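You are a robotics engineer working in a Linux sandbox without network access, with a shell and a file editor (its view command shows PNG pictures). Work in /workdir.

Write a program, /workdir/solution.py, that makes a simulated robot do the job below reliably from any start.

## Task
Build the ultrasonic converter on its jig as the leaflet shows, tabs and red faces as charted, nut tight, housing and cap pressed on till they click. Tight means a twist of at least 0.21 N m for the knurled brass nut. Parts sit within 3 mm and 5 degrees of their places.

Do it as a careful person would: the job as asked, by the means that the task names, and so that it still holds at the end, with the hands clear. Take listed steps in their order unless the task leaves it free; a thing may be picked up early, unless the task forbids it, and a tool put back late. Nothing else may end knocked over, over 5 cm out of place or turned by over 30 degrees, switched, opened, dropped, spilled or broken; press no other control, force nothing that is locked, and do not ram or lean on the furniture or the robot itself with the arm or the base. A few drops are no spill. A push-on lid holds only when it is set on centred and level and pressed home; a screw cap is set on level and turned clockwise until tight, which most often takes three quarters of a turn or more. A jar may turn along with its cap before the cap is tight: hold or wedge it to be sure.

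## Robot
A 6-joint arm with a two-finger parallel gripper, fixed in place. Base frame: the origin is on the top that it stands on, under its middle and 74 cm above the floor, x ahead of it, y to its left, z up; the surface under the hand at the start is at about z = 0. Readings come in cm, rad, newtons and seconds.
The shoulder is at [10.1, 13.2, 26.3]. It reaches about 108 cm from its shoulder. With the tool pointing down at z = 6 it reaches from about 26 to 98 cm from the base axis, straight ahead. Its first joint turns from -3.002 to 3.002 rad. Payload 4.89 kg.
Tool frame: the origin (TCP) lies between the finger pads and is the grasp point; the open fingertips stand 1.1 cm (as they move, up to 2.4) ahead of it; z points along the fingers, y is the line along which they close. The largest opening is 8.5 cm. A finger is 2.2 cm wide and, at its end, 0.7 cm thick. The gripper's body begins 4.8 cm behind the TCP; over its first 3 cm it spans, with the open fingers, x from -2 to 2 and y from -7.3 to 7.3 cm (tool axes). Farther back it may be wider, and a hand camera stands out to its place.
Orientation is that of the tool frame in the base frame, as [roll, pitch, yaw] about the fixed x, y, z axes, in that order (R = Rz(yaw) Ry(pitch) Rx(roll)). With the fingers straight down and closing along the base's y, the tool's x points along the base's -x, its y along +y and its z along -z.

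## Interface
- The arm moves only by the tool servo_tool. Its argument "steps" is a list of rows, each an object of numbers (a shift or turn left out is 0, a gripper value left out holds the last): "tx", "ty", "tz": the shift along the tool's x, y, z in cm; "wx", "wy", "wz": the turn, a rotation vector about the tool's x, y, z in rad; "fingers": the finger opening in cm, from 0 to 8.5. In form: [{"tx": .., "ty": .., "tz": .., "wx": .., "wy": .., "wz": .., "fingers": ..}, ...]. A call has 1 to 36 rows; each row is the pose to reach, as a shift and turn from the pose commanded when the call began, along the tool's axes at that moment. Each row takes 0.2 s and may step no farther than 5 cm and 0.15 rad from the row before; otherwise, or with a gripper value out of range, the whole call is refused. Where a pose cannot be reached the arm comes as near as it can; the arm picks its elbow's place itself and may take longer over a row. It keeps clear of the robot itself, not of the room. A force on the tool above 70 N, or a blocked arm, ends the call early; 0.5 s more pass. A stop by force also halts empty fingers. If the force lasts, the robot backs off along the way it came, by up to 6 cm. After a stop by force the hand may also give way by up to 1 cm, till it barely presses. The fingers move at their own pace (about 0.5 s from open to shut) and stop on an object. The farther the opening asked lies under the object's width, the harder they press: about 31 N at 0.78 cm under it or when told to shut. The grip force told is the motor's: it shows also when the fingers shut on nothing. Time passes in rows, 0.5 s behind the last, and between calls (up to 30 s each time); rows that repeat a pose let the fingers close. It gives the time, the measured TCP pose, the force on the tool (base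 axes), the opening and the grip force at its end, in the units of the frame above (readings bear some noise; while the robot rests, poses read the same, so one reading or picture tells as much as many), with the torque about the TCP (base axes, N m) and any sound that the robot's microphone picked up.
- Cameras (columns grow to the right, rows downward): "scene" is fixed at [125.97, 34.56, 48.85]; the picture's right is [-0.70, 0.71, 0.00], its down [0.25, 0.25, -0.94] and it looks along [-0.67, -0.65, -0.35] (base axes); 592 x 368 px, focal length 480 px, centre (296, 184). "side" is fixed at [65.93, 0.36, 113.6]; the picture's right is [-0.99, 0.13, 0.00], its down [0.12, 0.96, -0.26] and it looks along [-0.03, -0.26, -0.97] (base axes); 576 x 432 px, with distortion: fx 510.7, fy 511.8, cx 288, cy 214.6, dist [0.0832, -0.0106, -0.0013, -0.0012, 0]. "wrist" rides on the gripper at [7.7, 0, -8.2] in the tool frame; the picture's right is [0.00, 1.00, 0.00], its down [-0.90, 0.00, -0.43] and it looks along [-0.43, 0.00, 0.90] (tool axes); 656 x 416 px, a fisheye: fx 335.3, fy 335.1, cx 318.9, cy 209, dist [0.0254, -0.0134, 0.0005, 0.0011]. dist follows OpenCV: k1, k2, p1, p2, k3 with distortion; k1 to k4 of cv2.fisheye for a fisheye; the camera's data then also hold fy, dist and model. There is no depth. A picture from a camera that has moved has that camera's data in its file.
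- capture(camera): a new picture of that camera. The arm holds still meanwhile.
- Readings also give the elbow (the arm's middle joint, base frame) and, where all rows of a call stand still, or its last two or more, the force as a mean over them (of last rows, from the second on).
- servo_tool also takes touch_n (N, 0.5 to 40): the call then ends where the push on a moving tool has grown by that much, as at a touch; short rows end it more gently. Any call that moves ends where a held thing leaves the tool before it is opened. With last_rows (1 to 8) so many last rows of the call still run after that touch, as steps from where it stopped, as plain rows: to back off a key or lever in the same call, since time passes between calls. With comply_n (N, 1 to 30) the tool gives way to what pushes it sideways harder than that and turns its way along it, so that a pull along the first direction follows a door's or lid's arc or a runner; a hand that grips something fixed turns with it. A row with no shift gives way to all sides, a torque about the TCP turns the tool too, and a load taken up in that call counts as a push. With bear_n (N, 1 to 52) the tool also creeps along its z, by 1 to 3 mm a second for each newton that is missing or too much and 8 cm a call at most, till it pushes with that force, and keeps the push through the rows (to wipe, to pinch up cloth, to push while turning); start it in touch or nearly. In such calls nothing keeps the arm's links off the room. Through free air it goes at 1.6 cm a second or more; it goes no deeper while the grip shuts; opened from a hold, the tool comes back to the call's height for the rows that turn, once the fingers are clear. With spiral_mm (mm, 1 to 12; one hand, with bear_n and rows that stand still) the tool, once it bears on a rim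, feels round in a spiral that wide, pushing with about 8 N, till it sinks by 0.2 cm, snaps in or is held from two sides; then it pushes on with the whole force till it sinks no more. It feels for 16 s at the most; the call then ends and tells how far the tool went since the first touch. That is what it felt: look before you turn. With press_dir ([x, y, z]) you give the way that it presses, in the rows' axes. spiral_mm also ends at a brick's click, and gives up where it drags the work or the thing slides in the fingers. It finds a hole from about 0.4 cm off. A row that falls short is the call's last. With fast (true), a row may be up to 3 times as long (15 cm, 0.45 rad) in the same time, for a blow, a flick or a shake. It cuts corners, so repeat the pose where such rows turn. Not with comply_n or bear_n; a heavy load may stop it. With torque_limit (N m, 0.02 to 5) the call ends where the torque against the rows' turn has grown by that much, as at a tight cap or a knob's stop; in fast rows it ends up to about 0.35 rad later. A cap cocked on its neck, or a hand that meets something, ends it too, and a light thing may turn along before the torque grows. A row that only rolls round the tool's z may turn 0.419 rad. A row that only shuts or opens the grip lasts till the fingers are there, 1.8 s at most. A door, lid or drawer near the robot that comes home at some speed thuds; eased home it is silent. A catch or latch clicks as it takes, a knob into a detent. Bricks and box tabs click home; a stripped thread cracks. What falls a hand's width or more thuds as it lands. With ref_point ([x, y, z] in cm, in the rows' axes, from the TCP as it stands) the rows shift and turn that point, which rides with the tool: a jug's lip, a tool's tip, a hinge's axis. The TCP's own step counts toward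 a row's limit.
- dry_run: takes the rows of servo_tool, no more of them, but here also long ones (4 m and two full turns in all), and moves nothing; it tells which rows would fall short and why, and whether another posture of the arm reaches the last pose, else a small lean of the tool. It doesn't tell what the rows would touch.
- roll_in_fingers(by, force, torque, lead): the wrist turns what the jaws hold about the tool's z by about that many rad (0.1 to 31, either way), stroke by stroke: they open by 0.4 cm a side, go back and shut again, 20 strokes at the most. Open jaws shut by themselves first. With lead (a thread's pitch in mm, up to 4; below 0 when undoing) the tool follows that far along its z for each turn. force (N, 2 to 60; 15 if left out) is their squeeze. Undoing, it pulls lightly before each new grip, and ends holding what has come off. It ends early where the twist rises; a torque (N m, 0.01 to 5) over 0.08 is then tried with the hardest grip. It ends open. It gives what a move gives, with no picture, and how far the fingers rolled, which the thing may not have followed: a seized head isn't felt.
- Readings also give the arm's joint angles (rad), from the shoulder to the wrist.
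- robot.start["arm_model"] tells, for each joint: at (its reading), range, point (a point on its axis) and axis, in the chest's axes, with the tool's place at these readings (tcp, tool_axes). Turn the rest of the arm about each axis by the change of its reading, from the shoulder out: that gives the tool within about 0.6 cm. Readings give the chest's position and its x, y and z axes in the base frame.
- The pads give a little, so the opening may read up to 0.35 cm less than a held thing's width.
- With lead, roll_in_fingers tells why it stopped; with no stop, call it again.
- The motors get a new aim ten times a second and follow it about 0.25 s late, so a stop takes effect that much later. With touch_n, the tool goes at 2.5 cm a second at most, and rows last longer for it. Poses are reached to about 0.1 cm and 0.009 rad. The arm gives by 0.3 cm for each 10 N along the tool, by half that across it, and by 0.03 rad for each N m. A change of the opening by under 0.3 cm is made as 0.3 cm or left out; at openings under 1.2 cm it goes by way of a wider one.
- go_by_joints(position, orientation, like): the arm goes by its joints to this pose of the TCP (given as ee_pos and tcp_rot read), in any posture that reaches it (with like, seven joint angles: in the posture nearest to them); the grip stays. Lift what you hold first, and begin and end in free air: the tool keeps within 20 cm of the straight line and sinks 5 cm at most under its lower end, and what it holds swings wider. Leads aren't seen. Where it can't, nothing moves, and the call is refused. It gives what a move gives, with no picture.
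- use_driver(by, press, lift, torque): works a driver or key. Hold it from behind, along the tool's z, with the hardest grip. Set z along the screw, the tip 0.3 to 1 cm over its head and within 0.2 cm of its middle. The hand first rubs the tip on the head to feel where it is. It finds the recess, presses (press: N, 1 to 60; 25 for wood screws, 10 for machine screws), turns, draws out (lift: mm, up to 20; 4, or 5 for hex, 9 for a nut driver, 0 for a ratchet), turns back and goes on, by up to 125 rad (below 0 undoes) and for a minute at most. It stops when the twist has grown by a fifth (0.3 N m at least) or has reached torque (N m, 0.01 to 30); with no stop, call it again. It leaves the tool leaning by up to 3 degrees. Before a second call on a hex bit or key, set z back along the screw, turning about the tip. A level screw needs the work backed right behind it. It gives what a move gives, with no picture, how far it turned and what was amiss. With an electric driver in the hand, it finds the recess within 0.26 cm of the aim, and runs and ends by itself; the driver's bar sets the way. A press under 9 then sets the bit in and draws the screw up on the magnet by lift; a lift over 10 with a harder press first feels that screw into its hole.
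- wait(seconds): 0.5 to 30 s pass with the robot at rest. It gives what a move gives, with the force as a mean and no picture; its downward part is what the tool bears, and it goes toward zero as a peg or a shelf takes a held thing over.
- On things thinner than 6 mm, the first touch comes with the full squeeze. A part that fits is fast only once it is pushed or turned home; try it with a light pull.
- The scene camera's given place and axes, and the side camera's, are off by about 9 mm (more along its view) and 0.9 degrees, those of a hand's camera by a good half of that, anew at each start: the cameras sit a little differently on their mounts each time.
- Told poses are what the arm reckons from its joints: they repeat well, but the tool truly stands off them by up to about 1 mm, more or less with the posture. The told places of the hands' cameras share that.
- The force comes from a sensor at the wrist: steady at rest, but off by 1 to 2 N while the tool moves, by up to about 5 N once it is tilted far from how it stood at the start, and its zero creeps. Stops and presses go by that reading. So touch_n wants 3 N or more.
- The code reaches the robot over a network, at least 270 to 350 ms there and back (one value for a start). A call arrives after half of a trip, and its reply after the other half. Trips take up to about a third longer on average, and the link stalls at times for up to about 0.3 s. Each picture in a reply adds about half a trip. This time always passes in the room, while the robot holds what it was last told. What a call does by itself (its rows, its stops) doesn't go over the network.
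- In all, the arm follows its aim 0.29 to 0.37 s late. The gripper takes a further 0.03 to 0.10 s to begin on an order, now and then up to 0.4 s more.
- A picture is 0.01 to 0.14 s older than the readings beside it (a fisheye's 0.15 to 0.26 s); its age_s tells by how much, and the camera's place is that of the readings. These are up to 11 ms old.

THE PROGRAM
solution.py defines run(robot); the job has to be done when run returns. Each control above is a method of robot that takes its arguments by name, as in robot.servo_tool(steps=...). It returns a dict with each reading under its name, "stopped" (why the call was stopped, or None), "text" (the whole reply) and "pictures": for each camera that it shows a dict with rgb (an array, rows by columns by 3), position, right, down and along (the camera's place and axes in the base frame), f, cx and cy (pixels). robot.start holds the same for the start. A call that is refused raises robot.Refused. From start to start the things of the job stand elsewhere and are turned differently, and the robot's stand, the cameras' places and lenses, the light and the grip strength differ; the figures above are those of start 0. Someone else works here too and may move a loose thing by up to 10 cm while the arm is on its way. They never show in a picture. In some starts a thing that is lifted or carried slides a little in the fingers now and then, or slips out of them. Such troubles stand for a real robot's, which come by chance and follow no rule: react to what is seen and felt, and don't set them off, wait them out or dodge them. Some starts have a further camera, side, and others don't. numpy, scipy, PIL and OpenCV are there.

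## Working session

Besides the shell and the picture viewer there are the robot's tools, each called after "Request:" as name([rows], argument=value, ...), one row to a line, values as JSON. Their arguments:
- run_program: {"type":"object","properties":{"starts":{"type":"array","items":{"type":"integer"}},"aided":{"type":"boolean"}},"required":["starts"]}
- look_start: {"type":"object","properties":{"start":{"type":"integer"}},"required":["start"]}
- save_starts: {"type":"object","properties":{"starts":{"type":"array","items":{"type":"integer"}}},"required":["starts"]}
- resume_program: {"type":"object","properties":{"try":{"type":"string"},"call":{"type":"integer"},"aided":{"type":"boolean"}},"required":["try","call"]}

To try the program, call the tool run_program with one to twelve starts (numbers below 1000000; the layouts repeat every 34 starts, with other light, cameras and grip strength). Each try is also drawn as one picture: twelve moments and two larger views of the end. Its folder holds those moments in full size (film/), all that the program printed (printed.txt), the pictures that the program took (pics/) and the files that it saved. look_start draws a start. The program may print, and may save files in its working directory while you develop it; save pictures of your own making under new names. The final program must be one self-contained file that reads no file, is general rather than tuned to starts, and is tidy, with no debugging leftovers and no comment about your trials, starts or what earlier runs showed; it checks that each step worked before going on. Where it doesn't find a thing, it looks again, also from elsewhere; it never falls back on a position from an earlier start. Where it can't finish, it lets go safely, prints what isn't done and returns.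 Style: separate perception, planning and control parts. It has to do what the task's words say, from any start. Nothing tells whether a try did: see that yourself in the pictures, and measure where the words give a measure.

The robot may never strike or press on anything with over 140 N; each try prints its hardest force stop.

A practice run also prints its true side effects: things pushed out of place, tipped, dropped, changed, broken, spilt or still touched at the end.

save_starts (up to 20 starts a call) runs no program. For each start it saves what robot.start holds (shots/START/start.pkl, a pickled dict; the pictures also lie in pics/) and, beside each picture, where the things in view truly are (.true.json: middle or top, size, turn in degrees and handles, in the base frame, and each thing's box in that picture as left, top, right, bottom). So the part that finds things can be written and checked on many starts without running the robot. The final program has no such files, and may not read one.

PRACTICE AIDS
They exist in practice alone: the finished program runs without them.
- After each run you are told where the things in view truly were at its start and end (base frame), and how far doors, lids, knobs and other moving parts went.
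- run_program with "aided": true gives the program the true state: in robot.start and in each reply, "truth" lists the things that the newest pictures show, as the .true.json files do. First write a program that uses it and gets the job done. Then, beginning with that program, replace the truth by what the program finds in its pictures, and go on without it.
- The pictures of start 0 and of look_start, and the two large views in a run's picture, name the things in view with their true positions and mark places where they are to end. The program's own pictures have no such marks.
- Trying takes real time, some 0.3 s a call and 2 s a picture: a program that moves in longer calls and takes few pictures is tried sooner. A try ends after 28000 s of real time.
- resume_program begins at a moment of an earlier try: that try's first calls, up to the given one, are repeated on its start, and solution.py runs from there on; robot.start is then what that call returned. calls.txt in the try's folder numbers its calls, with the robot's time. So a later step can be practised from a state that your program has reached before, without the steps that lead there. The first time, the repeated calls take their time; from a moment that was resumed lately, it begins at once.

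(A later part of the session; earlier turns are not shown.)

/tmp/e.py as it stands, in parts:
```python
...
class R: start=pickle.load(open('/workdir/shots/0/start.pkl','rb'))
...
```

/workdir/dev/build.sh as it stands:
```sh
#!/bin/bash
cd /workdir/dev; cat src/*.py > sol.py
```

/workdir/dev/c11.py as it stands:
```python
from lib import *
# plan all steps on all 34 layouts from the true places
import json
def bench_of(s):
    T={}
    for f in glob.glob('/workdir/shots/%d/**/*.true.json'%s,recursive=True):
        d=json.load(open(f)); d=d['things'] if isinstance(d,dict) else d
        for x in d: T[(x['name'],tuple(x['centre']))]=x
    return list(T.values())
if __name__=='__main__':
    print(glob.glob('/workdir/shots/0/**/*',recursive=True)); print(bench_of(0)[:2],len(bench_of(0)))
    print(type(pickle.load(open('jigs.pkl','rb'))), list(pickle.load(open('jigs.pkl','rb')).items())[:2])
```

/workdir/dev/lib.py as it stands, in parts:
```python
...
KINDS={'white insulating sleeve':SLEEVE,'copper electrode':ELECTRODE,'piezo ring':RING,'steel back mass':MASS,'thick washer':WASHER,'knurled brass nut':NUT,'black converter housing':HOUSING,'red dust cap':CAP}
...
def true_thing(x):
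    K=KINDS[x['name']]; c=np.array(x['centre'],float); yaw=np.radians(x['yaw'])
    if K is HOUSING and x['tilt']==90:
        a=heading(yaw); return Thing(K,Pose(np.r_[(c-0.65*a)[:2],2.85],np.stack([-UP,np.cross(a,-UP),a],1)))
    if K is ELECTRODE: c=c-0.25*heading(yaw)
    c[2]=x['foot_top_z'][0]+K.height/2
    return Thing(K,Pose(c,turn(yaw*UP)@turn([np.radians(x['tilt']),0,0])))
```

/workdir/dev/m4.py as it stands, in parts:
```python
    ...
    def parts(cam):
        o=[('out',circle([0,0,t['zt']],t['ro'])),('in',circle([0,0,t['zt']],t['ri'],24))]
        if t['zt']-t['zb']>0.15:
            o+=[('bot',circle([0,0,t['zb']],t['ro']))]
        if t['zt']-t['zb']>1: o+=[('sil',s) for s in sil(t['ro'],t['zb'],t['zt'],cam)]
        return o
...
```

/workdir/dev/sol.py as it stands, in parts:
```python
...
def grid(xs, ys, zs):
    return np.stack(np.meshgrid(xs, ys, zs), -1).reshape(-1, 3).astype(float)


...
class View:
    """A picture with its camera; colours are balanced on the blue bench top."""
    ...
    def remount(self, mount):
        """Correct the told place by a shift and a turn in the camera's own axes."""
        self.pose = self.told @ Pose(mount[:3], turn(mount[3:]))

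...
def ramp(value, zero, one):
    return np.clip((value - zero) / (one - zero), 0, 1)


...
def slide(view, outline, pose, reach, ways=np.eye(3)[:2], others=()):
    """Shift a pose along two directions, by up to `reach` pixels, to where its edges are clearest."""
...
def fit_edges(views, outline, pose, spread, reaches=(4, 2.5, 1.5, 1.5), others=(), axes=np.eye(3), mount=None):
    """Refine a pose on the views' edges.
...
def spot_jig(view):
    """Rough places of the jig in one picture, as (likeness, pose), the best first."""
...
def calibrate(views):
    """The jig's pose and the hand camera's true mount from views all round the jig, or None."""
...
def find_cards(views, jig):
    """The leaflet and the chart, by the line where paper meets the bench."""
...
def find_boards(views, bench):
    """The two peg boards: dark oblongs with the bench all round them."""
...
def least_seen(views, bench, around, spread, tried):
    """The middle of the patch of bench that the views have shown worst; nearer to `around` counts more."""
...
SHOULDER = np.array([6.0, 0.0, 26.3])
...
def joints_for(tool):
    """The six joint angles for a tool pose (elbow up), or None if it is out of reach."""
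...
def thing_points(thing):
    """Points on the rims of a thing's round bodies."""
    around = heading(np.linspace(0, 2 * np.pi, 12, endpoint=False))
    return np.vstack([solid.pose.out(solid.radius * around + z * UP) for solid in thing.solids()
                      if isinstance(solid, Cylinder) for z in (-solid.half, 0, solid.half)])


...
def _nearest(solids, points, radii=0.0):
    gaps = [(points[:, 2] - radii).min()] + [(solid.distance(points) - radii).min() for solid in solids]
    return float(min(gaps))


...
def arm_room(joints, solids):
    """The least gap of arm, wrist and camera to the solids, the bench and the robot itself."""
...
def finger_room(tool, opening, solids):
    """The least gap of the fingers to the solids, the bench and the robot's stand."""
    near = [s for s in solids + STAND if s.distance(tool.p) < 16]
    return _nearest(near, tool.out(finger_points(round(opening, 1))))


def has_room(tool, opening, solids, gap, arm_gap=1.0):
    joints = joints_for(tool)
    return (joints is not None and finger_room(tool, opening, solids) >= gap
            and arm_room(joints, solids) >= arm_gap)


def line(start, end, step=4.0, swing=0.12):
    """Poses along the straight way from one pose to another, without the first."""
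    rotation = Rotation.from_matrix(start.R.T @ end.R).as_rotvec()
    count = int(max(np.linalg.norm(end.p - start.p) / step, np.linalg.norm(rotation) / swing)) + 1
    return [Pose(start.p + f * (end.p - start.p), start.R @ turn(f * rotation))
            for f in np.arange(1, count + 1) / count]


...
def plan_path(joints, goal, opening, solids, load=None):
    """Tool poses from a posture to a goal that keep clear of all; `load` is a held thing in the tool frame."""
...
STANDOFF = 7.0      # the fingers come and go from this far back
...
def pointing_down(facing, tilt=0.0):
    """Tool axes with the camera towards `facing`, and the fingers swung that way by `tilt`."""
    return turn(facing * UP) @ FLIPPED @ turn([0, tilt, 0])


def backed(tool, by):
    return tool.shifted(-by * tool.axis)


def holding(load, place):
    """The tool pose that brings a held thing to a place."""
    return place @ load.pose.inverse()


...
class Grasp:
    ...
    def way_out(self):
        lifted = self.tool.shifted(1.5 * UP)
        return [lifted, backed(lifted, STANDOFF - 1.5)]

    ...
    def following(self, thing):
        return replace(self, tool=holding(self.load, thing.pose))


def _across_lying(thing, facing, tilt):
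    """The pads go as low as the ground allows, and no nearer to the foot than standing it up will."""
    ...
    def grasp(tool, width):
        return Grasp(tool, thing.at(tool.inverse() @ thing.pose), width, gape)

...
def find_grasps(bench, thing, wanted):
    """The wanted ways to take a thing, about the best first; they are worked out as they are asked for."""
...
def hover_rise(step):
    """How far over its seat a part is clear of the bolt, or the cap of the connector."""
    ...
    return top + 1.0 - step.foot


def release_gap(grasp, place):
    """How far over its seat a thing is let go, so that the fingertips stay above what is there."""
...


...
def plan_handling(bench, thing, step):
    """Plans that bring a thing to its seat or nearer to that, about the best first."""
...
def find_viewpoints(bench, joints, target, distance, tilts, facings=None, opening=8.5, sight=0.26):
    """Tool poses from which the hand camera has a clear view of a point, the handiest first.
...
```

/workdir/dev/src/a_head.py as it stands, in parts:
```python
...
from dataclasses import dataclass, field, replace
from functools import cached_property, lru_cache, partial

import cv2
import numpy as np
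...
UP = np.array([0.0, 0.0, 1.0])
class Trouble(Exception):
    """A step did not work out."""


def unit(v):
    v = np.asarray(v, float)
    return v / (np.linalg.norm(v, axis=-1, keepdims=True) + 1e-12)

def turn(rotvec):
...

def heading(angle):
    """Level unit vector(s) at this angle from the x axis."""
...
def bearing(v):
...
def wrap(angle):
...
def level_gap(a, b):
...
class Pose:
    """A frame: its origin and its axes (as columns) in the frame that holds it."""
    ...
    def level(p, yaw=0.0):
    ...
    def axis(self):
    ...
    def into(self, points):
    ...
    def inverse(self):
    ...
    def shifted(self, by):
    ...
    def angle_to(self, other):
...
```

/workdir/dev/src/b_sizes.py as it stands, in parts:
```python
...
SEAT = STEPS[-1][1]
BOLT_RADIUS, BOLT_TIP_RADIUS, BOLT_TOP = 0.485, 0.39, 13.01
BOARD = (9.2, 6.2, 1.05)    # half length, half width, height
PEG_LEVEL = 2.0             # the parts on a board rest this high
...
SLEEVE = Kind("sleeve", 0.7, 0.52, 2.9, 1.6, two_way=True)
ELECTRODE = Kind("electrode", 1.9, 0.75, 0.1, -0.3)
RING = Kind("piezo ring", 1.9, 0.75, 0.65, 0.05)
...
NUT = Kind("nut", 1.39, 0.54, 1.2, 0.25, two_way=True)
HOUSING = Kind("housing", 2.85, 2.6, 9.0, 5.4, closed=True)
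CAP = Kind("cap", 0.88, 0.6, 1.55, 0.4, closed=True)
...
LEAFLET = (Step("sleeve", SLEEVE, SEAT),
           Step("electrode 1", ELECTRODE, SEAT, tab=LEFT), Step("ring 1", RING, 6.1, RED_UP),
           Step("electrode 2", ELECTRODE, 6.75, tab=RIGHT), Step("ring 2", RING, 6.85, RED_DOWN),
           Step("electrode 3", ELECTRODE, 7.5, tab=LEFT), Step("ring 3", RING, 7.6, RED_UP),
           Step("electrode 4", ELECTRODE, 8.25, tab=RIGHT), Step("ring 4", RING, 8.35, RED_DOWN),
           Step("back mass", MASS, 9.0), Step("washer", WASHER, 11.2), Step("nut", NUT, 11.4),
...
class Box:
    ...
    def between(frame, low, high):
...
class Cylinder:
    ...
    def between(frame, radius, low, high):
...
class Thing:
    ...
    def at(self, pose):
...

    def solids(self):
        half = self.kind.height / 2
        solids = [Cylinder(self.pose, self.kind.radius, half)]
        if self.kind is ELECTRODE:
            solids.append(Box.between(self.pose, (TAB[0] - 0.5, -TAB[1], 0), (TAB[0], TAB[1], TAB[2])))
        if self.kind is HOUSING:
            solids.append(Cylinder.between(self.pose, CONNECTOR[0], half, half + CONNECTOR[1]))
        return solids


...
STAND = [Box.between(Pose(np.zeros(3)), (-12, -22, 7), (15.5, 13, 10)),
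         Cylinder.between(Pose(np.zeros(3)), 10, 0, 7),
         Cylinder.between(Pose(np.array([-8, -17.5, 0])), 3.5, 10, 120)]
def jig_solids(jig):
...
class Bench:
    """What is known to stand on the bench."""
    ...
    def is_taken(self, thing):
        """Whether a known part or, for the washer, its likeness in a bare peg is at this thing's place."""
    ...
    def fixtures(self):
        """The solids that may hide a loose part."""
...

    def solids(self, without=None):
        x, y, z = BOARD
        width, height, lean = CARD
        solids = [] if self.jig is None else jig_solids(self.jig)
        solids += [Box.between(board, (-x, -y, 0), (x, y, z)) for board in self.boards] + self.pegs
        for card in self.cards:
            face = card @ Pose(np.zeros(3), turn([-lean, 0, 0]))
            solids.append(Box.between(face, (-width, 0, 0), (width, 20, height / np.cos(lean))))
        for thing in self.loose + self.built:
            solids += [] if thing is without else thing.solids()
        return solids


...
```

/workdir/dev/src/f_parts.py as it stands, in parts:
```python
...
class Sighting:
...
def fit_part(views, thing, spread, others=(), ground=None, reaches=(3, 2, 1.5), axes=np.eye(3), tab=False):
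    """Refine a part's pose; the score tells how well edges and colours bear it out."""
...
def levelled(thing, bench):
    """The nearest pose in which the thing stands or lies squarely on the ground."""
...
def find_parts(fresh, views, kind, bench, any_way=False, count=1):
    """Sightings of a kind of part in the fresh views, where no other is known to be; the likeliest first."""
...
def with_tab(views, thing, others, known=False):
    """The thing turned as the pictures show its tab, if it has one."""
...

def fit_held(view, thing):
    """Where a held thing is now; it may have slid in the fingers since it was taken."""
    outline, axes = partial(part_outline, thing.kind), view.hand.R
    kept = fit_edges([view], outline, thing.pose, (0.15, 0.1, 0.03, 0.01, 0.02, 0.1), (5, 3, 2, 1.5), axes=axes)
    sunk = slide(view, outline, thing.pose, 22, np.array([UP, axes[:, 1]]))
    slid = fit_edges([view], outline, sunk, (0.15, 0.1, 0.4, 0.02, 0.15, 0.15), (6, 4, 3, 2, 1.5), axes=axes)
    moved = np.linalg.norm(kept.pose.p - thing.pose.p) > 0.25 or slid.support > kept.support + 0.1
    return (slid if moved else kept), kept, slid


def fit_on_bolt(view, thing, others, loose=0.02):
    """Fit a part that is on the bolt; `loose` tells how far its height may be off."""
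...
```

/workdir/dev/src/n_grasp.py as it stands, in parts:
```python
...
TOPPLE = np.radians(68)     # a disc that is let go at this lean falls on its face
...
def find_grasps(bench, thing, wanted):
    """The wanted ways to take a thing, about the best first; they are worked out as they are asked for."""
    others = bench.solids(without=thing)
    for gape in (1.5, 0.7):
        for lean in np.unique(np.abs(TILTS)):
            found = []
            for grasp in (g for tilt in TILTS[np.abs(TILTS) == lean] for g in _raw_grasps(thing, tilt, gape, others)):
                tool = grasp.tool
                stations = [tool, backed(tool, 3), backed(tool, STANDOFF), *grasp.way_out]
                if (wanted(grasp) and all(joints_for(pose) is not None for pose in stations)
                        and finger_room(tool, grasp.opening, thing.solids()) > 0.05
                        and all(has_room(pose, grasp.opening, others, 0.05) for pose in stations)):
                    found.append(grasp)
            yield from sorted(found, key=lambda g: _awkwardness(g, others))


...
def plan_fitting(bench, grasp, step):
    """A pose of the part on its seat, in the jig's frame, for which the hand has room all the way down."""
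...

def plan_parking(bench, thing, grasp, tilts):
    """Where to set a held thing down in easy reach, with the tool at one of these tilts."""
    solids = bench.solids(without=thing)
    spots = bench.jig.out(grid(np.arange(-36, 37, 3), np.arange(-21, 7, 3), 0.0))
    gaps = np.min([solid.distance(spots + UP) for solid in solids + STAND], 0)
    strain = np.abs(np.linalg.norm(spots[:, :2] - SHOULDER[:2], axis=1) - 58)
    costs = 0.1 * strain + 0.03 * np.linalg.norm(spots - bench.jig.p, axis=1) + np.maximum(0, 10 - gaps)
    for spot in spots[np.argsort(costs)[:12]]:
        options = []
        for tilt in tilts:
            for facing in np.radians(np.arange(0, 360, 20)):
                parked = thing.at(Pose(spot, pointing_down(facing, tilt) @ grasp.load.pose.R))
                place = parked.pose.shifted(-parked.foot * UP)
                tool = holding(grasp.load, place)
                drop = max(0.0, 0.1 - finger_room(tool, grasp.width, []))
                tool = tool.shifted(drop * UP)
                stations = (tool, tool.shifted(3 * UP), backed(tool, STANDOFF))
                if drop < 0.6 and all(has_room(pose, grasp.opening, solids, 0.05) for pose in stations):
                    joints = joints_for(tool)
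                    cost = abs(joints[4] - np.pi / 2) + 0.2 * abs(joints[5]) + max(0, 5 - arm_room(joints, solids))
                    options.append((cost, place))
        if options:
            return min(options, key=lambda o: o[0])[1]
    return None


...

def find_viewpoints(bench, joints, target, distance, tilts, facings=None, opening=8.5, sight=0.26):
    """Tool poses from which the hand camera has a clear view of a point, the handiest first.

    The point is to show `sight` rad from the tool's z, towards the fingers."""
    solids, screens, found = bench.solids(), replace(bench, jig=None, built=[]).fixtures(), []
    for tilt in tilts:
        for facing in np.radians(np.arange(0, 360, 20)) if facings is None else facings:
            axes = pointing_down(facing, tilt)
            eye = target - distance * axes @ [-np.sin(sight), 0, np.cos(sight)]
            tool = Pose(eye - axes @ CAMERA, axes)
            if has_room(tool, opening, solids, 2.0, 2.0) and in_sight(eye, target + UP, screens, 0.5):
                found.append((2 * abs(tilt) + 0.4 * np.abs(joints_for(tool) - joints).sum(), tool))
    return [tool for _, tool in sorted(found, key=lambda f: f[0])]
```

```bash
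cd /workdir/dev; python3 - <<'E'
p='src/a_head.py'; s=open(p).read()
s=s.replace('''    """A step did not work out."""
''','''    """A step did not work out."""


class Dropped(Trouble):
    """The held part has left the fingers."""
''').replace("from functools import cached_property, lru_cache, partial\n","from functools import cached_property, lru_cache, partial\nfrom itertools import islice\n")
open(p,'w').write(s)
E
cat > src/p_control.py <<'E'
# ----------------------------------------------------------------------------
# Control
# ----------------------------------------------------------------------------

NUDGES = [np.zeros(3)] + [size * heading(k * 2 * np.pi / 6 + offset)
                          for size, offset in ((0.08, 0.0), (0.16, 0.5)) for k in (0, 3, 1, 4, 2, 5)]


class Hand:
    """Turns poses in the base frame into the robot's calls, and keeps its last readings."""

    def __init__(self, robot):
        self.robot = robot
        self._note(robot.start)

    def _note(self, reply):
        self.reply = reply
        self.pose = Pose(np.array(reply["ee_pos"], float), Rotation.from_euler("xyz", reply["tcp_rot"]).as_matrix())
        self.joints = np.delete(reply["joint angles"], 2)
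        self.opening = reply["grip_width"]
        stopped = reply.get("stopped")
        if stopped and "left the tool" in stopped:
            raise Dropped("it slipped out of the fingers")
        return stopped

    def _rows(self, poses):
        rows = []
        for pose in poses:
            step = self.pose.inverse() @ pose
            values = np.r_[step.p, Rotation.from_matrix(step.R).as_rotvec()]
            rows.append(dict(zip(("tx", "ty", "tz", "wx", "wy", "wz"), map(float, values))))
        return rows

    def follow(self, poses, opening=None, **options):
        """Go through the poses; tells whether the hand got to the last one unhindered."""
        poses = list(poses)
        while poses:
            poses = line(self.pose, poses[0], 4.9, 0.147)[:-1] + poses
            count = next((i for i, pose in enumerate(poses[:34]) if self.pose.angle_to(pose) > 2.8), 34)
            batch, poses = poses[:count], poses[count:]
            rows = self._rows(batch + batch[-1:])
            if opening is not None:
                rows[0]["fingers"] = float(np.clip(opening, 0, 8.5))
            if (self._note(self.robot.servo_tool(steps=rows, **options))
                    or np.linalg.norm(self.pose.p - batch[-1].p) > 1.0 or self.pose.angle_to(batch[-1]) > 0.06):
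                return False
        return True

    def straight(self, goal, step=3.0, **options):
        return self.follow(line(self.pose, goal, step), **options)

    def shift(self, by, step=3.0, **options):
        return self.straight(self.pose.shifted(by), step, **options)

    def feel_down(self, goal, step, touch, slack=0.15, nudges=NUDGES):
        """Lower the hand to a pose; where it snags, ease off and try again a little to the side.

        Gives the sideways shift with which it got there, or None."""
        for nudge in nudges:
            aim = goal.shifted(nudge)
            if nudge.any():
                self.shift(0.3 * UP)
                self.straight(aim.shifted((self.pose.p[2] - aim.p[2]) * UP))
            if self.straight(aim, step, touch_n=touch) or self.pose.p[2] - goal.p[2] < slack:
                return nudge
        return None

    def fingers(self, opening):
        self._note(self.robot.servo_tool(steps=[{"fingers": float(np.clip(opening, 0, 8.5))}] * 3))

    def holds(self, width):
        return self.reply["grip_force"] > 5 and abs(self.opening - width) < 0.55

    def press(self, force):
        """Push along the fingers; tells whether something clicked."""
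        self._note(self.robot.servo_tool(steps=[{"tz": 0.0}] * 12, bear_n=force))
        return "snap" in str(self.reply.get("heard")) or "click" in str(self.reply.get("heard"))

    def screw(self, by, torque, lead):
        """Turn a nut in the fingers; tells whether the twist rose."""
        return bool(self._note(self.robot.roll_in_fingers(by=by, force=20, torque=torque, lead=lead)))

    def picture(self):
        return self.robot.capture(camera="wrist")["pictures"]["wrist"]


E
cat > src/r_look.py <<'E'
# ----------------------------------------------------------------------------
# The job: getting about and looking
# ----------------------------------------------------------------------------

SURE, DOUBTFUL = 0.45, 0.2      # scores of a sighting


class Scout:
    """Moves the hand through free air, and keeps the picture of the bench up to date."""

    def __init__(self, robot):
        self.hand = Hand(robot)
        self.bench = Bench()
        self.mount = None
        self.grasp = None

    def look(self):
        return View(self.hand.picture(), self.mount, self.hand.pose, self.hand.opening)

    def travel(self, goal, opening=None):
        """Go to a pose by a free way; tells whether the hand got there."""
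        width = self.hand.opening if opening is None else opening
        path = plan_path(self.hand.joints, goal, width, self.bench.solids(), self.grasp and self.grasp.load)
        return path is not None and self.hand.follow(path, opening)

    def look_at(self, target, distance, tilts=(0, 0.3, -0.3, 0.6, -0.6, 0.85), facings=None):
        """A view of a point from the handiest place, in a list that is empty if there is none."""
        for tool in find_viewpoints(self.bench, self.hand.joints, target, distance, tilts, facings)[:4]:
            if self.travel(tool, 8.5):
                return [self.look()]
        return []

    def find_jig(self):
        """Look for the jig where the start pictures hint at it, else all round; then measure it."""
        hints = [hint for picture in self.hand.robot.start["pictures"].values() for hint in spot_jig(View(picture))]
        hints = [bearing(pose.p - SHOULDER) for score, pose in sorted(hints, key=lambda h: -h[0])[:2] if score > 0.6]
        for way in hints + list(np.radians([0, -45, -90, 45, 90, -115, 115])):
            lookout = Pose(SHOULDER + 38 * heading(way) + 8 * UP, pointing_down(way + np.pi, -0.2))
            if self.travel(lookout, 8.5):
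                for score, rough in spot_jig(self.look())[:1]:
                    views = self._measure_jig(rough) if score > 0.72 else None
                    if views:
                        return views
        raise Trouble("the jig was not found")

    def _place_jig(self, jig):
        """Until the leaflet and the chart are measured, keep off all the bench's back."""
        self.bench.jig = jig
        self.bench.cards = [jig @ Pose.level([x, 13, 0]) for x in (-40, 0, 40)]

    def _measure_jig(self, rough):
        self._place_jig(rough)
        views = []
        for way, (distance, tilt) in enumerate(((24, 0.0), (20, -0.3), (28, -0.3), (23, 0.15), (19, -0.15))):
            facings = rough.yaw + np.pi * (0.4 * way + np.array([0, 0.15, -0.15]))
            views += self.look_at(rough.out(5 * UP), distance, (tilt, tilt / 2), facings)
        fit = calibrate(views)
        if fit is None or fit.support < 0.55:
            return None
        self.mount = fit.mount
        for view in views:
            view.remount(fit.mount)
        self._place_jig(fit.pose)
        return views

    def survey(self):
        """Find the jig, the leaflet, the chart, the boards and the parts."""
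        views = self.find_jig()
        bench = self.bench
        side = np.sign(bench.jig.into(SHOULDER)[0])
        for x, y in ((38, -2), (19, -6), (0, 0), (-19, -6), (-38, -2)):
            views += self.look_at(bench.jig.out([side * x, y, 0]), 40)
        for x in (25, -25, 0, None):
            cards = find_cards(views, bench.jig)
            if len(cards) == 2:
                bench.cards = cards
                break
            views += [] if x is None else self.look_at(bench.jig.out([x, 10, 0]), 42)
        self.search({step.kind for step in LEAFLET}, views, bench.jig.p, 100, any_way=False)
        bench.pegs = [Cylinder.between(Pose(t.pose.p * [1, 1, 0]), max(0.8, t.kind.radius - 0.6), BOARD[2], PEG_LEVEL)
                      for t in bench.loose if t.foot > BOARD[2]]

    def missing(self, kind):
        there = self.bench.loose + self.bench.built
        return sum(step.kind is kind for step in LEAFLET) - sum(thing.kind is kind for thing in there)

    def search(self, kinds, views, around, spread, any_way=True):
        """Look from more and more places, at first near `around`, till no part of these kinds is missing."""
        fresh, tried, doubted = list(views), [], []
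        for count in range(16):
            if fresh:
                self._place_boards(find_boards(views, self.bench))
                self._take_stock(kinds, fresh, views, any_way or count > 7, doubted)
            if not any(self.missing(kind) for kind in kinds):
                return
            tried.append(least_seen(views, self.bench, around, spread, tried))
            fresh = self.look_at(tried[-1], 32)
            views += fresh

    def _place_boards(self, boards):
        """Note the boards; what stands on one that has been moved has gone with it."""
        bench = self.bench
        for board in boards:
            old = min(bench.boards, key=lambda b: level_gap(b.p, board.p), default=None)
            if old is None or (len(bench.boards) < 2 and level_gap(old.p, board.p) > 12):
                bench.boards.append(board)
            elif 1.2 < level_gap(old.p, board.p) < 12:
                board = Pose.level(board.p, old.yaw + wrap(2 * (board.yaw - old.yaw)) / 2)
                for item in bench.pegs + bench.loose:
                    if (np.abs(old.into(item.pose.p))[:2] < BOARD[:2]).all():
                        item.pose = board @ old.inverse() @ item.pose
                old.p, old.R = board.p, board.R

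    def _take_stock(self, kinds, fresh, views, any_way, doubted):
        bench = self.bench
        sightings = [s for kind in kinds if self.missing(kind)
                     for s in find_parts(fresh, views, kind, bench, any_way, self.missing(kind))]
        for sighting in sorted(sightings, key=lambda s: -s.score):
            thing = sighting.thing
            if sighting.score < DOUBTFUL or not self.missing(thing.kind) or bench.is_taken(thing):
                continue
            if sighting.score > SURE and not any_way and thing.kind is not HOUSING:
                bench.loose.append(with_tab(views, thing, bench.fixtures()))
            elif sum(t.kind is thing.kind and level_gap(t.pose.p, thing.pose.p) < 2 for t in doubted) < 1:
                doubted.append(thing)
                self.examine(thing, any_way)

    def examine(self, thing, any_way=True):
        """Look closely at a supposed part from two or three sides, and note it if it is there."""
        bench, target = self.bench, thing.pose.p
        distance = 21 + thing.kind.height / 2
        views = self.look_at(target, distance)
        for swing in (2.2, -2.2) if any_way else (2.2,):
            side = bearing(self.hand.pose.R[:, 0]) + swing + np.array([0, 0.5, -0.5])
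            views += self.look_at(target, distance, (-0.25, 0.0, 0.6), side)
        for sighting in find_parts(views, views, thing.kind, bench, any_way)[:1]:
            if sighting.score > 0.75 * SURE:
                bench.loose.append(with_tab(views, sighting.thing, bench.fixtures()))


E
cat > src/s_job.py <<'E'
# ----------------------------------------------------------------------------
# The job: building
# ----------------------------------------------------------------------------

PITCH = 0.15            # of the bolt's thread
THREAD_START = 12.4     # the nut's foot, set on the bolt but not yet turned
TIGHT = 0.33            # N m


class Builder(Scout):
    """Goes through the leaflet's steps."""

    def __init__(self, robot):
        super().__init__(robot)
        self.last_seen = None

    # Fetching ---------------------------------------------------------------

    def fetch(self, step):
        """Take a part so that it can go on its seat; gives that seat."""
        for _ in range(7):
            thing = self._choose(step)
            plan = self._approach(thing, step)
            if plan is not None and self._take(thing, plan.grasp):
                if plan.seat is not None:
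                    return plan.seat
                self._park(plan.parking)
        raise Trouble("it could not be taken")

    def _choose(self, step):
        if self.last_seen is not None or not any(t.kind is step.kind for t in self.bench.loose):
            around, self.last_seen = self.bench.jig.p if self.last_seen is None else self.last_seen, None
            self.search({step.kind}, [], around, 8)
        things = [t for t in self.bench.loose if t.kind is step.kind]
        if not things:
            raise Trouble("it was not found")
        return min(things, key=lambda t: (t.pose.axis[2] * step.face < 0, t.lean < 0.05 and t.foot > 1.8))

    def _lose(self, thing):
        self.bench.loose.remove(thing)
        self.last_seen = thing.pose.p

    def _approach(self, thing, step):
        """Go to stand off from a part and look at it again; gives the plan, or None if it has moved."""
        for plan in islice(plan_handling(self.bench, thing, step), 8):
            if not self.travel(backed(plan.grasp.tool, STANDOFF), plan.grasp.opening):
                continue
            sighting = confirm(self.look(), thing, self.bench)
            if sighting.score < 0.7 * SURE:
                self._lose(thing)
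                return None
            moved = np.linalg.norm(sighting.thing.pose.p - thing.pose.p) + 3 * sighting.thing.pose.angle_to(thing.pose)
            thing.pose = sighting.thing.pose
            return replace(plan, grasp=plan.grasp.following(thing)) if moved < 0.8 else None
        raise Trouble("the hand can't get at it")

    def _take(self, thing, grasp):
        hand, tool = self.hand, grasp.tool
        hand.straight(backed(tool, 2.5), touch_n=8)
        if not hand.straight(tool, 0.3, touch_n=5):
            hand.shift(0.2 * UP)
        if np.linalg.norm(hand.pose.p - tool.p) < 0.4:
            hand.fingers(grasp.width - (0.9 if thing.kind is HOUSING else 0.5))
        if not hand.holds(grasp.width):
            hand.fingers(grasp.opening)
            hand.straight(backed(tool, STANDOFF))
            self._lose(thing)
            return False
        self.bench.loose.remove(thing)
        load = hand.pose.inverse() @ thing.pose
        self.grasp = replace(grasp, load=thing.at(Pose(load.p + [0, grasp.load.pose.p[1] - load.p[1], 0], load.R)))
        hand.follow(line(hand.pose, grasp.way_out[0], 0.5) + line(*grasp.way_out, 2))
        return True

    def _check_load(self):
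        """Look at the held part and note how it lies in the fingers; gives the view."""
        if not self.hand.holds(self.grasp.width):
            raise Dropped("it is no longer in the fingers")
        view, load = self.look(), self.grasp.load
        fit, _, _ = fit_held(view, load.at(view.hand @ load.pose))
        self.grasp = replace(self.grasp, load=load.at(view.hand.inverse() @ fit.pose))
        return view

    def _let_go(self):
        self.hand.fingers(self.grasp.opening)
        thing, self.grasp = self.grasp.load, None
        return thing.at(self.hand.pose @ thing.pose)

    def _park(self, place):
        hand = self.hand
        if not self.travel(holding(self.grasp.load, place).shifted(3 * UP)):
            raise Trouble("there is no way to a free spot")
        self._check_load()
        tool = holding(self.grasp.load, place)
        hand.straight(tool.shifted(0.8 * UP), touch_n=6)
        hand.straight(tool.shifted(-0.5 * UP), 0.08, touch_n=3)
        hand.shift(0.12 * UP)
        thing = self._let_go()
        hand.straight(backed(hand.pose, STANDOFF), 1.5)
        if thing.lean < 0.2:
            self.bench.loose.append(levelled(thing, self.bench))
        else:
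            self.last_seen = thing.pose.p

    # Fitting ----------------------------------------------------------------

    def _aim(self, step, seat):
        """Hover over the seat and look; gives the tool pose that has the held part right on it."""
        rise = hover_rise(step) * UP
        tool = holding(self.grasp.load, self.bench.jig @ seat)
        if not self.travel(tool.shifted(rise + 1.5 * UP)):
            raise Trouble("there is no way to the jig")
        for _ in range(3):
            self.hand.straight(tool.shifted(rise), touch_n=8)
            view = self._check_load()
            held = self.grasp.load.at(view.hand @ self.grasp.load.pose)
            before, tool = tool, holding(self.grasp.load, find_seat(view, self.bench, held, step) @ seat)
            if level_gap(before.p, tool.p) < 0.3 and before.angle_to(tool) < 0.05:
                break
        return tool

    def _thread_on(self, step, seat, tool):
        """Feel the part over the bolt's tip and the sleeve's rim, and down to where it is let go."""
        hand = self.hand
        end = THREAD_START - step.foot if step.kind is NUT else release_gap(self.grasp, seat)
        ledges = [BOLT_TOP] + [SEAT + SLEEVE.height] * (step.kind in (ELECTRODE, RING))
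        for ledge in np.array(ledges) - step.foot:
            hand.straight(tool.shifted((ledge + 0.3) * UP), 0.5, touch_n=4)
            nudge = hand.feel_down(tool.shifted(max(ledge - 0.5, end) * UP), 0.07, 3)
            if nudge is None:
                return False
            tool = tool.shifted(nudge)
        return hand.feel_down(tool.shifted(end * UP), 0.2, 4, 0.25) is not None

    def _rise_clear(self, step):
        self.hand.shift((step.foot + hover_rise(step) + 3.5 - self.hand.pose.p[2]) * UP, 1.5)

    def _stack(self, step, seat, tool):
        if not self._thread_on(step, seat, tool):
            raise Trouble("it does not go down the bolt")
        thing = self._let_go().at(self.bench.jig @ seat)
        sighting = fit_on_bolt(self.look(), thing, self.bench.solids(), 0.3)
        self.report = sighting, thing
        self.bench.built.append(sighting.thing if step.kind is SLEEVE else thing)

    def _screw_on(self, step, seat, tool):
        hand = self.hand
        if not self._thread_on(step, seat, tool):
            raise Trouble("it does not go on the bolt")
        self.bench.built.append(self._let_go().at(self.bench.jig @ seat))
        for _ in range(6):
            tight = hand.screw(4 * np.pi, TIGHT, 10 * PITCH)
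            height = hand.pose.p[2] - tool.p[2]
            self.look()
            if tight:
                return
            swing = bearing(hand.pose.R[:, 0]) - bearing(tool.R[:, 0])
            hand.straight(Pose(tool.p + max(height, -0.1) * UP, turn(swing * UP) @ tool.R))
        raise Trouble("it did not get tight")

    def _press_on(self, step, seat, tool):
        hand = self.hand
        start = 0.3 if step.kind is HOUSING else 1.0
        hand.straight(tool.shifted((hover_rise(step) - 0.6) * UP), 0.5)
        if hand.feel_down(tool.shifted(start * UP), 0.25 if step.kind is HOUSING else 0.07, 5) is None:
            raise Trouble("it does not go on")
        if not any(hand.press(force) for force in ((24, 34, 45) if step.kind is HOUSING else (14, 20, 28))):
            raise Trouble("it did not click")
        hand.shift(0.3 * UP)
        self.bench.built.append(self._let_go().at(self.bench.jig @ seat))

    def do(self, step):
        fit = {NUT: self._screw_on, HOUSING: self._press_on, CAP: self._press_on}.get(step.kind, self._stack)
        for _ in range(4):
            try:
                seat = self.fetch(step)
                fit(step, seat, self._aim(step, seat))
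                self._rise_clear(step)
                return
            except Dropped as trouble:
                print(f"{step.name}: {trouble}")
                self.last_seen, self.grasp = self.hand.pose.p * [1, 1, 0], None
                self.hand.shift(3 * UP)
        raise Trouble("it kept slipping out")

    def stand_clear(self):
        self.hand.shift(5 * UP)


def run(robot):
    builder = Builder(robot)
    left = list(LEAFLET)
    try:
        builder.survey()
        while left:
            builder.do(left[0])
            print(f"{left.pop(0).name}: on")
    except (Trouble, robot.Refused) as trouble:
        print(f"Stopped at the {left[0].name}: {trouble}. Not done: {', '.join(step.name for step in left)}.")
    builder.stand_clear()
E
python3 - <<'E'
p='/workdir/dev/src/f_parts.py'; s=open(p).read()
s=s.replace('''def fit_held(''','''def confirm(view, thing, bench):
    """Find a known part again in a close view."""
    others = bench.fixtures()
    moved = thing.at(slide(view, partial(part_outline, thing.kind, tab=False), thing.pose, 8, others=others))
    swing = 0.1 if thing.lying else 1e-3
    found = fit_part([view], moved, (0.5, 0.5, 1e-3, 1e-3, 1e-3, swing), others)
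    return Sighting(with_tab([view], found.thing, others, known=True), found.score)


def fit_held(''')
s+='''def find_seat(view, bench, held, step):
    """The jig's frame as this view has it, shifted to the middle of what the held part must go over."""
    hiding = [solid for thing in bench.built + [held] for solid in thing.solids()]
    jig = fit_edges([view], jig_outline, bench.jig, (0.2, 0.2, 0.1, 0.002, 0.002, 0.01), (3, 2, 1.5), hiding).pose
    guides = [thing for thing in bench.built if thing.kind is {ELECTRODE: SLEEVE, RING: SLEEVE, CAP: HOUSING}.get(step.kind)]
    for guide in guides:
        hiding = [solid for thing in bench.built + [held] if thing is not guide for solid in thing.solids()]
        centred = guide.at(Pose(np.r_[jig.p[:2], jig.p[2] + guide.pose.p[2]], jig.R))
        found = fit_on_bolt(view, centred, hiding + [jig_solids(jig)[-1]] * (guide.kind is SLEEVE))
        if found.score > 0.3:
            return jig.shifted(np.clip(found.thing.pose.p - centred.pose.p, -0.12, 0.12) * [1, 1, 0])
    return jig


'''
open(p,'w').write(s)
E
./build.sh; cat > c12.py <<'E'
from c11 import *
JG=pickle.load(open('jigs.pkl','rb'))
for s in map(int,sys.argv[1:]):
    T=bench_of(s); J=Pose.level(JG[s][1],JG[s][2]); B=Bench(J); t0=time.time()
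    B.loose=[true_thing(x) for x in T if x['name'] in KINDS]
    for x in T:
        if 'board' in x['name']: B.boards.append(Pose.level([*x['centre'][:2],0],np.radians(x['yaw'])))
        if x['name'] in('leaflet','stack chart'):
            y=J.yaw+wrap(2*(np.radians(x['yaw'])-J.yaw))/2; B.cards.append(Pose.level([*x['centre'][:2],0],y)@Pose.level([0,-9.65,0]))
    out=[]
    for st in LEAFLET:
        C=[t for t in B.loose if t.kind is st.kind and t.pose.axis[2]*st.face>-0.5]
        if not C: out.append('-'); continue
        t=C[0]; o=''
        for k in range(3):
            p=next(plan_handling(B,t,st),None)
            if p is None: o+='FAIL'; break
            o+='%d%s'%(round(np.degrees(np.arcsin(p.grasp.tool.R[2,0]))),'' if p.grasp.gape>1 else 'n')
            if p.seat is not None: B.built.append(t.at(J@p.seat)); break
            t.pose=p.parking; o+='>'
        B.loose.remove(t); out.append(o)
    print(s,len(B.cards),' '.join(out),'%.0fs'%(time.time()-t0),flush=True)
E
export OMP_NUM_THREADS=1 OPENBLAS_NUM_THREADS=1; (timeout 500 python3 c12.py $(seq 0 16) > o1 &  timeout 500 python3 c12.py $(seq 17 33) > o2; wait); cat o1 o2
```

```text
0 0 0 0 0 0 0 20 0 0 0 10 0 20>0 50>0 0 6s
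1 1 0 0 20 0 0 0 0 0 10 10 0 10>0 -30>0 0 5s
2 0 0 0 10 0 0 0 0 0 0 10 0 10>0 FAIL 10>0 5s
3 0 0 0 0 0 0 10 0 0 0 10 0 0 FAIL 40>0 5s
4 0 0 0 10 0 0 0 0 0 0 0 0 20>10>10> -20>10>10> 0 7s
5 1 0 0 0 0 0 10 0 0 0 0 0 10>0 -30>0 0 6s
6 0 0 0 20 0 10 0 0 0 10 0 0 0 FAIL 0 4s
7 1 0 0 10 0 0 0 0 0 10 0 0 0 -30>0 10>0 5s
8 0 0 0 10 0 0 0 0 0 0 0 0 60>20>20> -30>20>20> 0 6s
9 1 0 0 10 0 10 0 0 0 0 10 0 0 -30>0 0 4s
10 1 0 0 10 0 0 0 0 0 0 0 0 0 60>0 0 4s
11 0 0 0 0 0 0 0 0 0 0 0 0 0 FAIL 20>0 4s
12 1 0 0 0 0 0 0 0 0 0 10 0 0 50>0 10>0 4s
13 0 0 0 10 0 0 0 0 0 10 10 0 0 FAIL 0 4s
14 1 0 0 10 0 0 0 0 0 0 0 0 0 50>0 0 4s
15 0 0 0 0 0 0 20 0 -10 0 0 0 0 -30>0 20>0 4s
16 1 10 0 20 0 10 0 10 0 20 0 20 0 -20>0 0 4s
17 1 0 0 20 0 20 0 10 0 10 0 0 50>0 50>0 0 5s
18 1 0 0 0 0 0 20 0 10 0 0 0 0 -30>0 40>0 5s
19 0 0 0 -10 0 0 0 0 0 0 0 0 0 -20>10>10> 0 6s
20 1 0 0 0 0 0 0 0 0 0 0 0 30>0 -30>0 0 5s
21 1 0 0 40>0 0 20 0 -10 0 20 0 0 0 -30>0 10>0 6s
22 1 0 0 0 0 0 10 0 10 0 0 0 20>0 -30>0 0 5s
23 0 0 0 10 0 0 0 0 0 0 0 0 0 -30>0 0 4s
24 0 0 0 10 0 10 0 0 0 0 0 0 0 FAIL 10>10>10> 4s
25 1 0 0 0 0 0 20 0 -10 0 0 0 0 FAIL 20>0 4s
26 0 0 0 0 0 0 0 0 0 0 0 0 0 -30>0 10>0 4s
27 1 0 10 0 0 0 30 0 10 0 0 0 0 -30>0 40>0 4s
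28 1 0 0 0 0 0 0 0 0 0 0 0 0 FAIL 0 4s
29 1 0 0 0 0 0 10 0 10 0 0 0 0 50>0 0 4s
30 0 0 0 0 0 0 0 0 0 0 0 0 10>0 -30>0 0 5s
31 0 0 0 20 0 10 0 0 0 10 0 0 0 -30>0 0 4s
32 0 0 0 -10 0 0 0 0 0 0 10 0 20>20>20> -30>20>20> 0 6s
33 0 0 0 20 0 10 0 0 0 0 0 0 10>10>10> FAIL 20>10>10> 5s
```

```bash
cd /workdir/dev; cat > c13.py <<'E'
from c11 import *
import sol
JG=pickle.load(open('jigs.pkl','rb'))
def setup(s):
    T=bench_of(s); J=Pose.level(JG[s][1],JG[s][2]); B=Bench(J)
    B.loose=[true_thing(x) for x in T if x['name'] in KINDS]
    for x in T:
        if 'board' in x['name']: B.boards.append(Pose.level([*x['centre'][:2],0],np.radians(x['yaw'])))
        if x['name'] in('leaflet','stack chart'):
            y=J.yaw+wrap(2*(np.radians(x['yaw'])-J.yaw))/2; B.cards.append(Pose.level([*x['centre'][:2],0],y)@Pose.level([0,-9.65,0]))
    return J,B
if __name__=='__main__':
  for s in (4,8,19,32,33):
    J,B=setup(s); print(s,J.p,JG[s][0],[ (lambda q: None if q is None else round(arm_room(q,B.solids()),1))(joints_for(Pose(J.p+z*UP,pointing_down(0)))) for z in (10,15,20,25)], J.into(np.array([t.pose.p for t in B.loose]))[:3])
  for s in (2,3,6,11,13):
    J,B=setup(s); t=[t for t in B.loose if t.kind is HOUSING][0]; B.loose=[t]; print(s,t.pose.p,np.degrees(bearing(t.pose.axis)).round(),[(round(np.degrees(np.arcsin(g.tool.R[2,0]))),round(np.degrees(g.slant))) for g in find_grasps(B,t,lambda g:g.gape>1)])
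E
python3 c13.py
```

```text
4 [ 28.94 -54.87   0.  ] 0.938539255285967 [3.8, 7.5, 7.2, 7.4] [[-19.35   2.11   3.45]
 [ 14.76   1.63   2.05]
 [-31.03  -4.44   2.33]]
8 [ 18.05 -53.1    0.  ] 0.9183372350839468 [3.8, 4.5, 5.3, 5.4] [[-15.56   9.93   3.45]
 [ 19.8   -6.07   2.05]
 [-25.     0.47   2.33]]
19 [ 26.54 -53.6    0.  ] 0.938539255285967 [3.8, 6.7, 6.8, 7.3] [[-16.2    0.34   3.45]
 [ 14.9  -10.55   2.05]
 [-28.46  -5.05   2.33]]
32 [ 17.2  -53.73   0.  ] 0.9374514544945683 [3.8, 4.2, 5.0, 5.1] [[-14.63   7.8    3.45]
 [ 20.11 -10.64   2.05]
 [-27.23   3.4    2.33]]
33 [ 21.99 -48.66   0.  ] 0.9324977529447209 [3.8, 6.2, 6.7, 6.6] [[-13.74   2.12   3.45]
 [ 20.36  -0.77   2.05]
 [-25.4   -4.48   2.32]]
2 [ 29.79 -88.67   2.85] -21.0 [(10, 100), (-10, -100), (20, 110), (-20, -110), (30, 120), (-30, -120), (40, 130), (-40, -130), (50, 140), (60, 150)]
3 [ 10.8  -35.14   2.85] 99.0 [(10, 100), (-10, -100), (20, 110), (-20, -110), (30, 120), (-30, -120), (40, 130), (50, 140), (60, 150)]
6 [ 42.83 -81.24   2.85] -121.0 [(0, -90), (0, 90), (10, 100), (-10, -100), (20, 110), (-20, -110), (30, 120), (-30, -120), (40, 130), (-40, -130), (50, 140)]
11 [ 35.02 -20.     2.85] -162.0 [(0, 90), (0, -90), (10, 100), (-10, -100), (10, -80), (-10, 80), (20, 110), (-20, -110), (30, 120), (-30, -120), (40, 130), (-40, -130), (50, 140), (60, 150)]
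13 [ 11.46 -56.39   2.85] 114.0 [(0, 90), (0, -90), (10, 100), (-10, -100), (20, 110), (-20, -110), (30, 120), (-30, -120), (40, 130), (-40, -130), (50, 140), (60, 150)]
```

```bash
cd /workdir/dev; python3 - <<'E'
p='src/n_grasp.py'; s=open(p).read()
a=s.index("def plan_parking"); b=s.index("def find_viewpoints")
s=s[:a]+'''def upright_tilt(grasp, step):
    """The tool's tilt when it holds the thing the right way up."""
    turns = [0, np.pi] if step.kind.two_way else [0 if step.face > 0 else np.pi]
    return min((wrap(grasp.slant + t) for t in turns), key=abs)


def fits_on(step, grasp):
    """Whether the grasp will do at the jig; what is screwed or pressed on is held from straight above."""
    return abs(upright_tilt(grasp, step)) < (0.03 if step.kind in (NUT, HOUSING, CAP) else 0.55)


def righting_tilts(step, grasp):
    """The tool tilts at which the thing would be set down upright or, if upside down, half way there."""
    thing = grasp.load.at(grasp.tool @ grasp.load.pose)
    leans = np.zeros(1)
    if not (step.kind.two_way or thing.lying or thing.pose.axis[2] * step.face > 0):
        leans = np.array([1, -1]) * (np.pi / 2 if step.kind.closed else TOPPLE)
    return [tilt for tilt in wrap(upright_tilt(grasp, step) + leans) if -0.8 < tilt < 1.32]


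def plan_parking(bench, grasp, tilts, step):
    """Where to set a held thing down, with the tool at one of these tilts, so that it is better to take."""
    solids = bench.solids()
    spots = bench.jig.out(grid(np.arange(-39, 40, 3), np.arange(-21, 7, 3), 0.0))
    gaps = np.min([solid.distance(spots + UP) for solid in solids + STAND], 0)
    strain = np.abs(np.linalg.norm(spots[:, :2] - SHOULDER[:2], axis=1) - 58) + 30 * ramp(spots[:, 0], 15, -5)
    costs = 0.1 * strain + 0.03 * np.linalg.norm(spots - bench.jig.p, axis=1) + np.maximum(0, 10 - gaps)
    for _ in range(10):
        spot = spots[costs.argmin()]
        costs = costs + 10 * (np.linalg.norm(spots - spot, axis=1) < 5)
        options = []
        for tilt in tilts:
            for facing in np.radians(np.arange(0, 360, 20)):
                parked = grasp.load.at(Pose(spot, pointing_down(facing, tilt) @ grasp.load.pose.R))
                parked = parked.at(parked.pose.shifted(-parked.foot * UP))
                tool = holding(grasp.load, parked.pose)
                drop = max(0.0, 0.1 - finger_room(tool, grasp.width, []))
                stations = [pose.shifted(drop * UP) for pose in (tool, tool.shifted(3 * UP), backed(tool, STANDOFF))]
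                if (drop < 0.6 and _nearest(solids, thing_points(parked) + UP) > 0.9
                        and all(has_room(pose, grasp.opening, solids, 0.05) for pose in stations)):
                    joints = joints_for(stations[0])
                    cost = abs(joints[4] - np.pi / 2) + 0.2 * abs(joints[5]) + max(0, 5 - arm_room(joints, solids))
                    options.append((cost, parked))
        for _, parked in sorted(options, key=lambda o: o[0]):
            wanted = partial(righting_tilts if parked.lying or parked.pose.axis[2] * step.face < 0 else fits_on, step)
            if 0.3 < parked.lean < 1.4 or next(find_grasps(bench, parked, wanted), None):
                return parked.pose
            if not parked.lying:
                break
    return None


@dataclass
class Plan:
    """Take a thing, then either fit it on its seat or park it for a better grasp."""
    grasp: Grasp
    seat: Pose = None
    parking: Pose = None


def plan_handling(bench, thing, step):
    """Plans that bring a thing to its seat, or else stand it up, or else move it; about the best first."""
    rest = replace(bench, loose=[t for t in bench.loose if t is not thing])
    for grasp in find_grasps(rest, thing, partial(fits_on, step)):
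        seat = plan_fitting(rest, grasp, step)
        if seat is not None:
            yield Plan(grasp, seat=seat)

    def level_tilts(grasp):
        quarters = round(np.arccos(np.clip(thing.pose.axis[2], -1, 1)) / (np.pi / 2))
        return [min((wrap(grasp.slant + way * quarters * np.pi / 2) for way in (1, -1)), key=abs)]

    for tilts in (lambda g: [t for t in righting_tilts(step, g) if t < 1.08], partial(righting_tilts, step), level_tilts):
        for grasp in islice(find_grasps(rest, thing, tilts), 6):
            parking = plan_parking(rest, grasp, tilts(grasp), step)
            if parking is not None:
                yield Plan(grasp, parking=parking)


'''+s[b:]
s=s.replace("others = bench.solids(without=thing)\n    for gape","others = bench.solids()\n    for gape")
open(p,'w').write(s)
p='src/b_sizes.py'; s=open(p).read()
s=s.replace("def solids(self, without=None):","def solids(self):").replace('''        for thing in self.loose + self.built:
            solids += [] if thing is without else thing.solids()
        return solids''','''        return solids + [solid for thing in self.loose + self.built for solid in thing.solids()]''')
open(p,'w').write(s)
E
./build.sh; export OMP_NUM_THREADS=1 OPENBLAS_NUM_THREADS=1; (timeout 500 python3 c12.py 2 3 4 6 8 11 13 > o1 &  timeout 500 python3 c12.py 19 21 24 25 28 32 33 > o2; wait); cat o1 o2
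```

```text
2 0 0 0 10 0 0 0 0 0 0 10 0 10>0 10>-30>0 10>0 6s
3 0 0 0 0 0 0 10 0 0 0 10 0 0 10>-30>0 40>0 5s
4 0 0 0 10 0 0 0 0 0 0 0 0 20>0 -20>0 0 5s
6 0 0 0 20 0 10 0 0 0 10 0 0 0 0>-30>0 0 5s
8 0 0 0 10 0 0 0 0 0 0 0 0 60>0 -30>0 0 5s
11 0 0 0 0 0 0 0 0 0 0 0 0 0 0>-30>0 20>0 5s
13 0 0 0 10 0 0 0 0 0 10 10 0 0 0>-30>0 0 4s
19 0 0 0 -10 0 0 0 0 0 0 0 0 0 -20>0 0 4s
21 1 0 0 40>0 0 20 0 -10 0 20 0 0 0 -30>0 10>0 6s
24 0 0 0 10 0 10 0 0 0 0 0 0 0 FAIL 10>0 4s
25 1 0 0 0 0 0 20 0 -10 0 0 0 0 0>50>0 20>0 5s
28 1 0 0 0 0 0 0 0 0 0 0 0 0 10>-30>0 0 5s
32 0 0 0 -10 0 0 0 0 0 0 10 0 20>0 -30>0 0 5s
33 0 0 0 20 0 10 0 0 0 0 0 0 10>0 FAIL 20>0 4s
```

```bash
cd /workdir/dev; cat > c14.py <<'E'
from c13 import *
for s in (24,33,9,23):
    J,B=setup(s); t=[t for t in B.loose if t.kind is HOUSING][0]; B.loose=[]; r=t.pose.p-SHOULDER; print(s,t.pose.p,np.hypot(*r[:2]).round(1),np.degrees(wrap(bearing(t.pose.axis)-bearing(r))).round(),[(round(np.degrees(np.arcsin(g.tool.R[2,0]))),round(np.degrees(g.slant))) for g in find_grasps(B,t,lambda g:g.gape>1)])
    for way in (0,np.pi):
        for tilt in (-.5,0,.5,.9):
            T=sol._across_lying(t,bearing(t.pose.axis)+way,tilt); print('  ',way,tilt,joints_for(T),joints_for(backed(T,7)) is not None)
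    if s==33: break
E
python3 c14.py
```

```text
24 [ 18.15 -91.86   2.85] 92.7 87.0 []
   0 -0.5 None False
   0 0 None False
   0 0.5 None False
   0 0.9 None False
   3.141592653589793 -0.5 None False
   3.141592653589793 0 None False
   3.141592653589793 0.5 None False
   3.141592653589793 0.9 None False
33 [ 30.59 -95.91   2.85] 99.0 95.0 []
   0 -0.5 None False
   0 0 None False
   0 0.5 None False
   0 0.9 None False
   3.141592653589793 -0.5 None False
   3.141592653589793 0 None False
   3.141592653589793 0.5 None False
   3.141592653589793 0.9 None False
```

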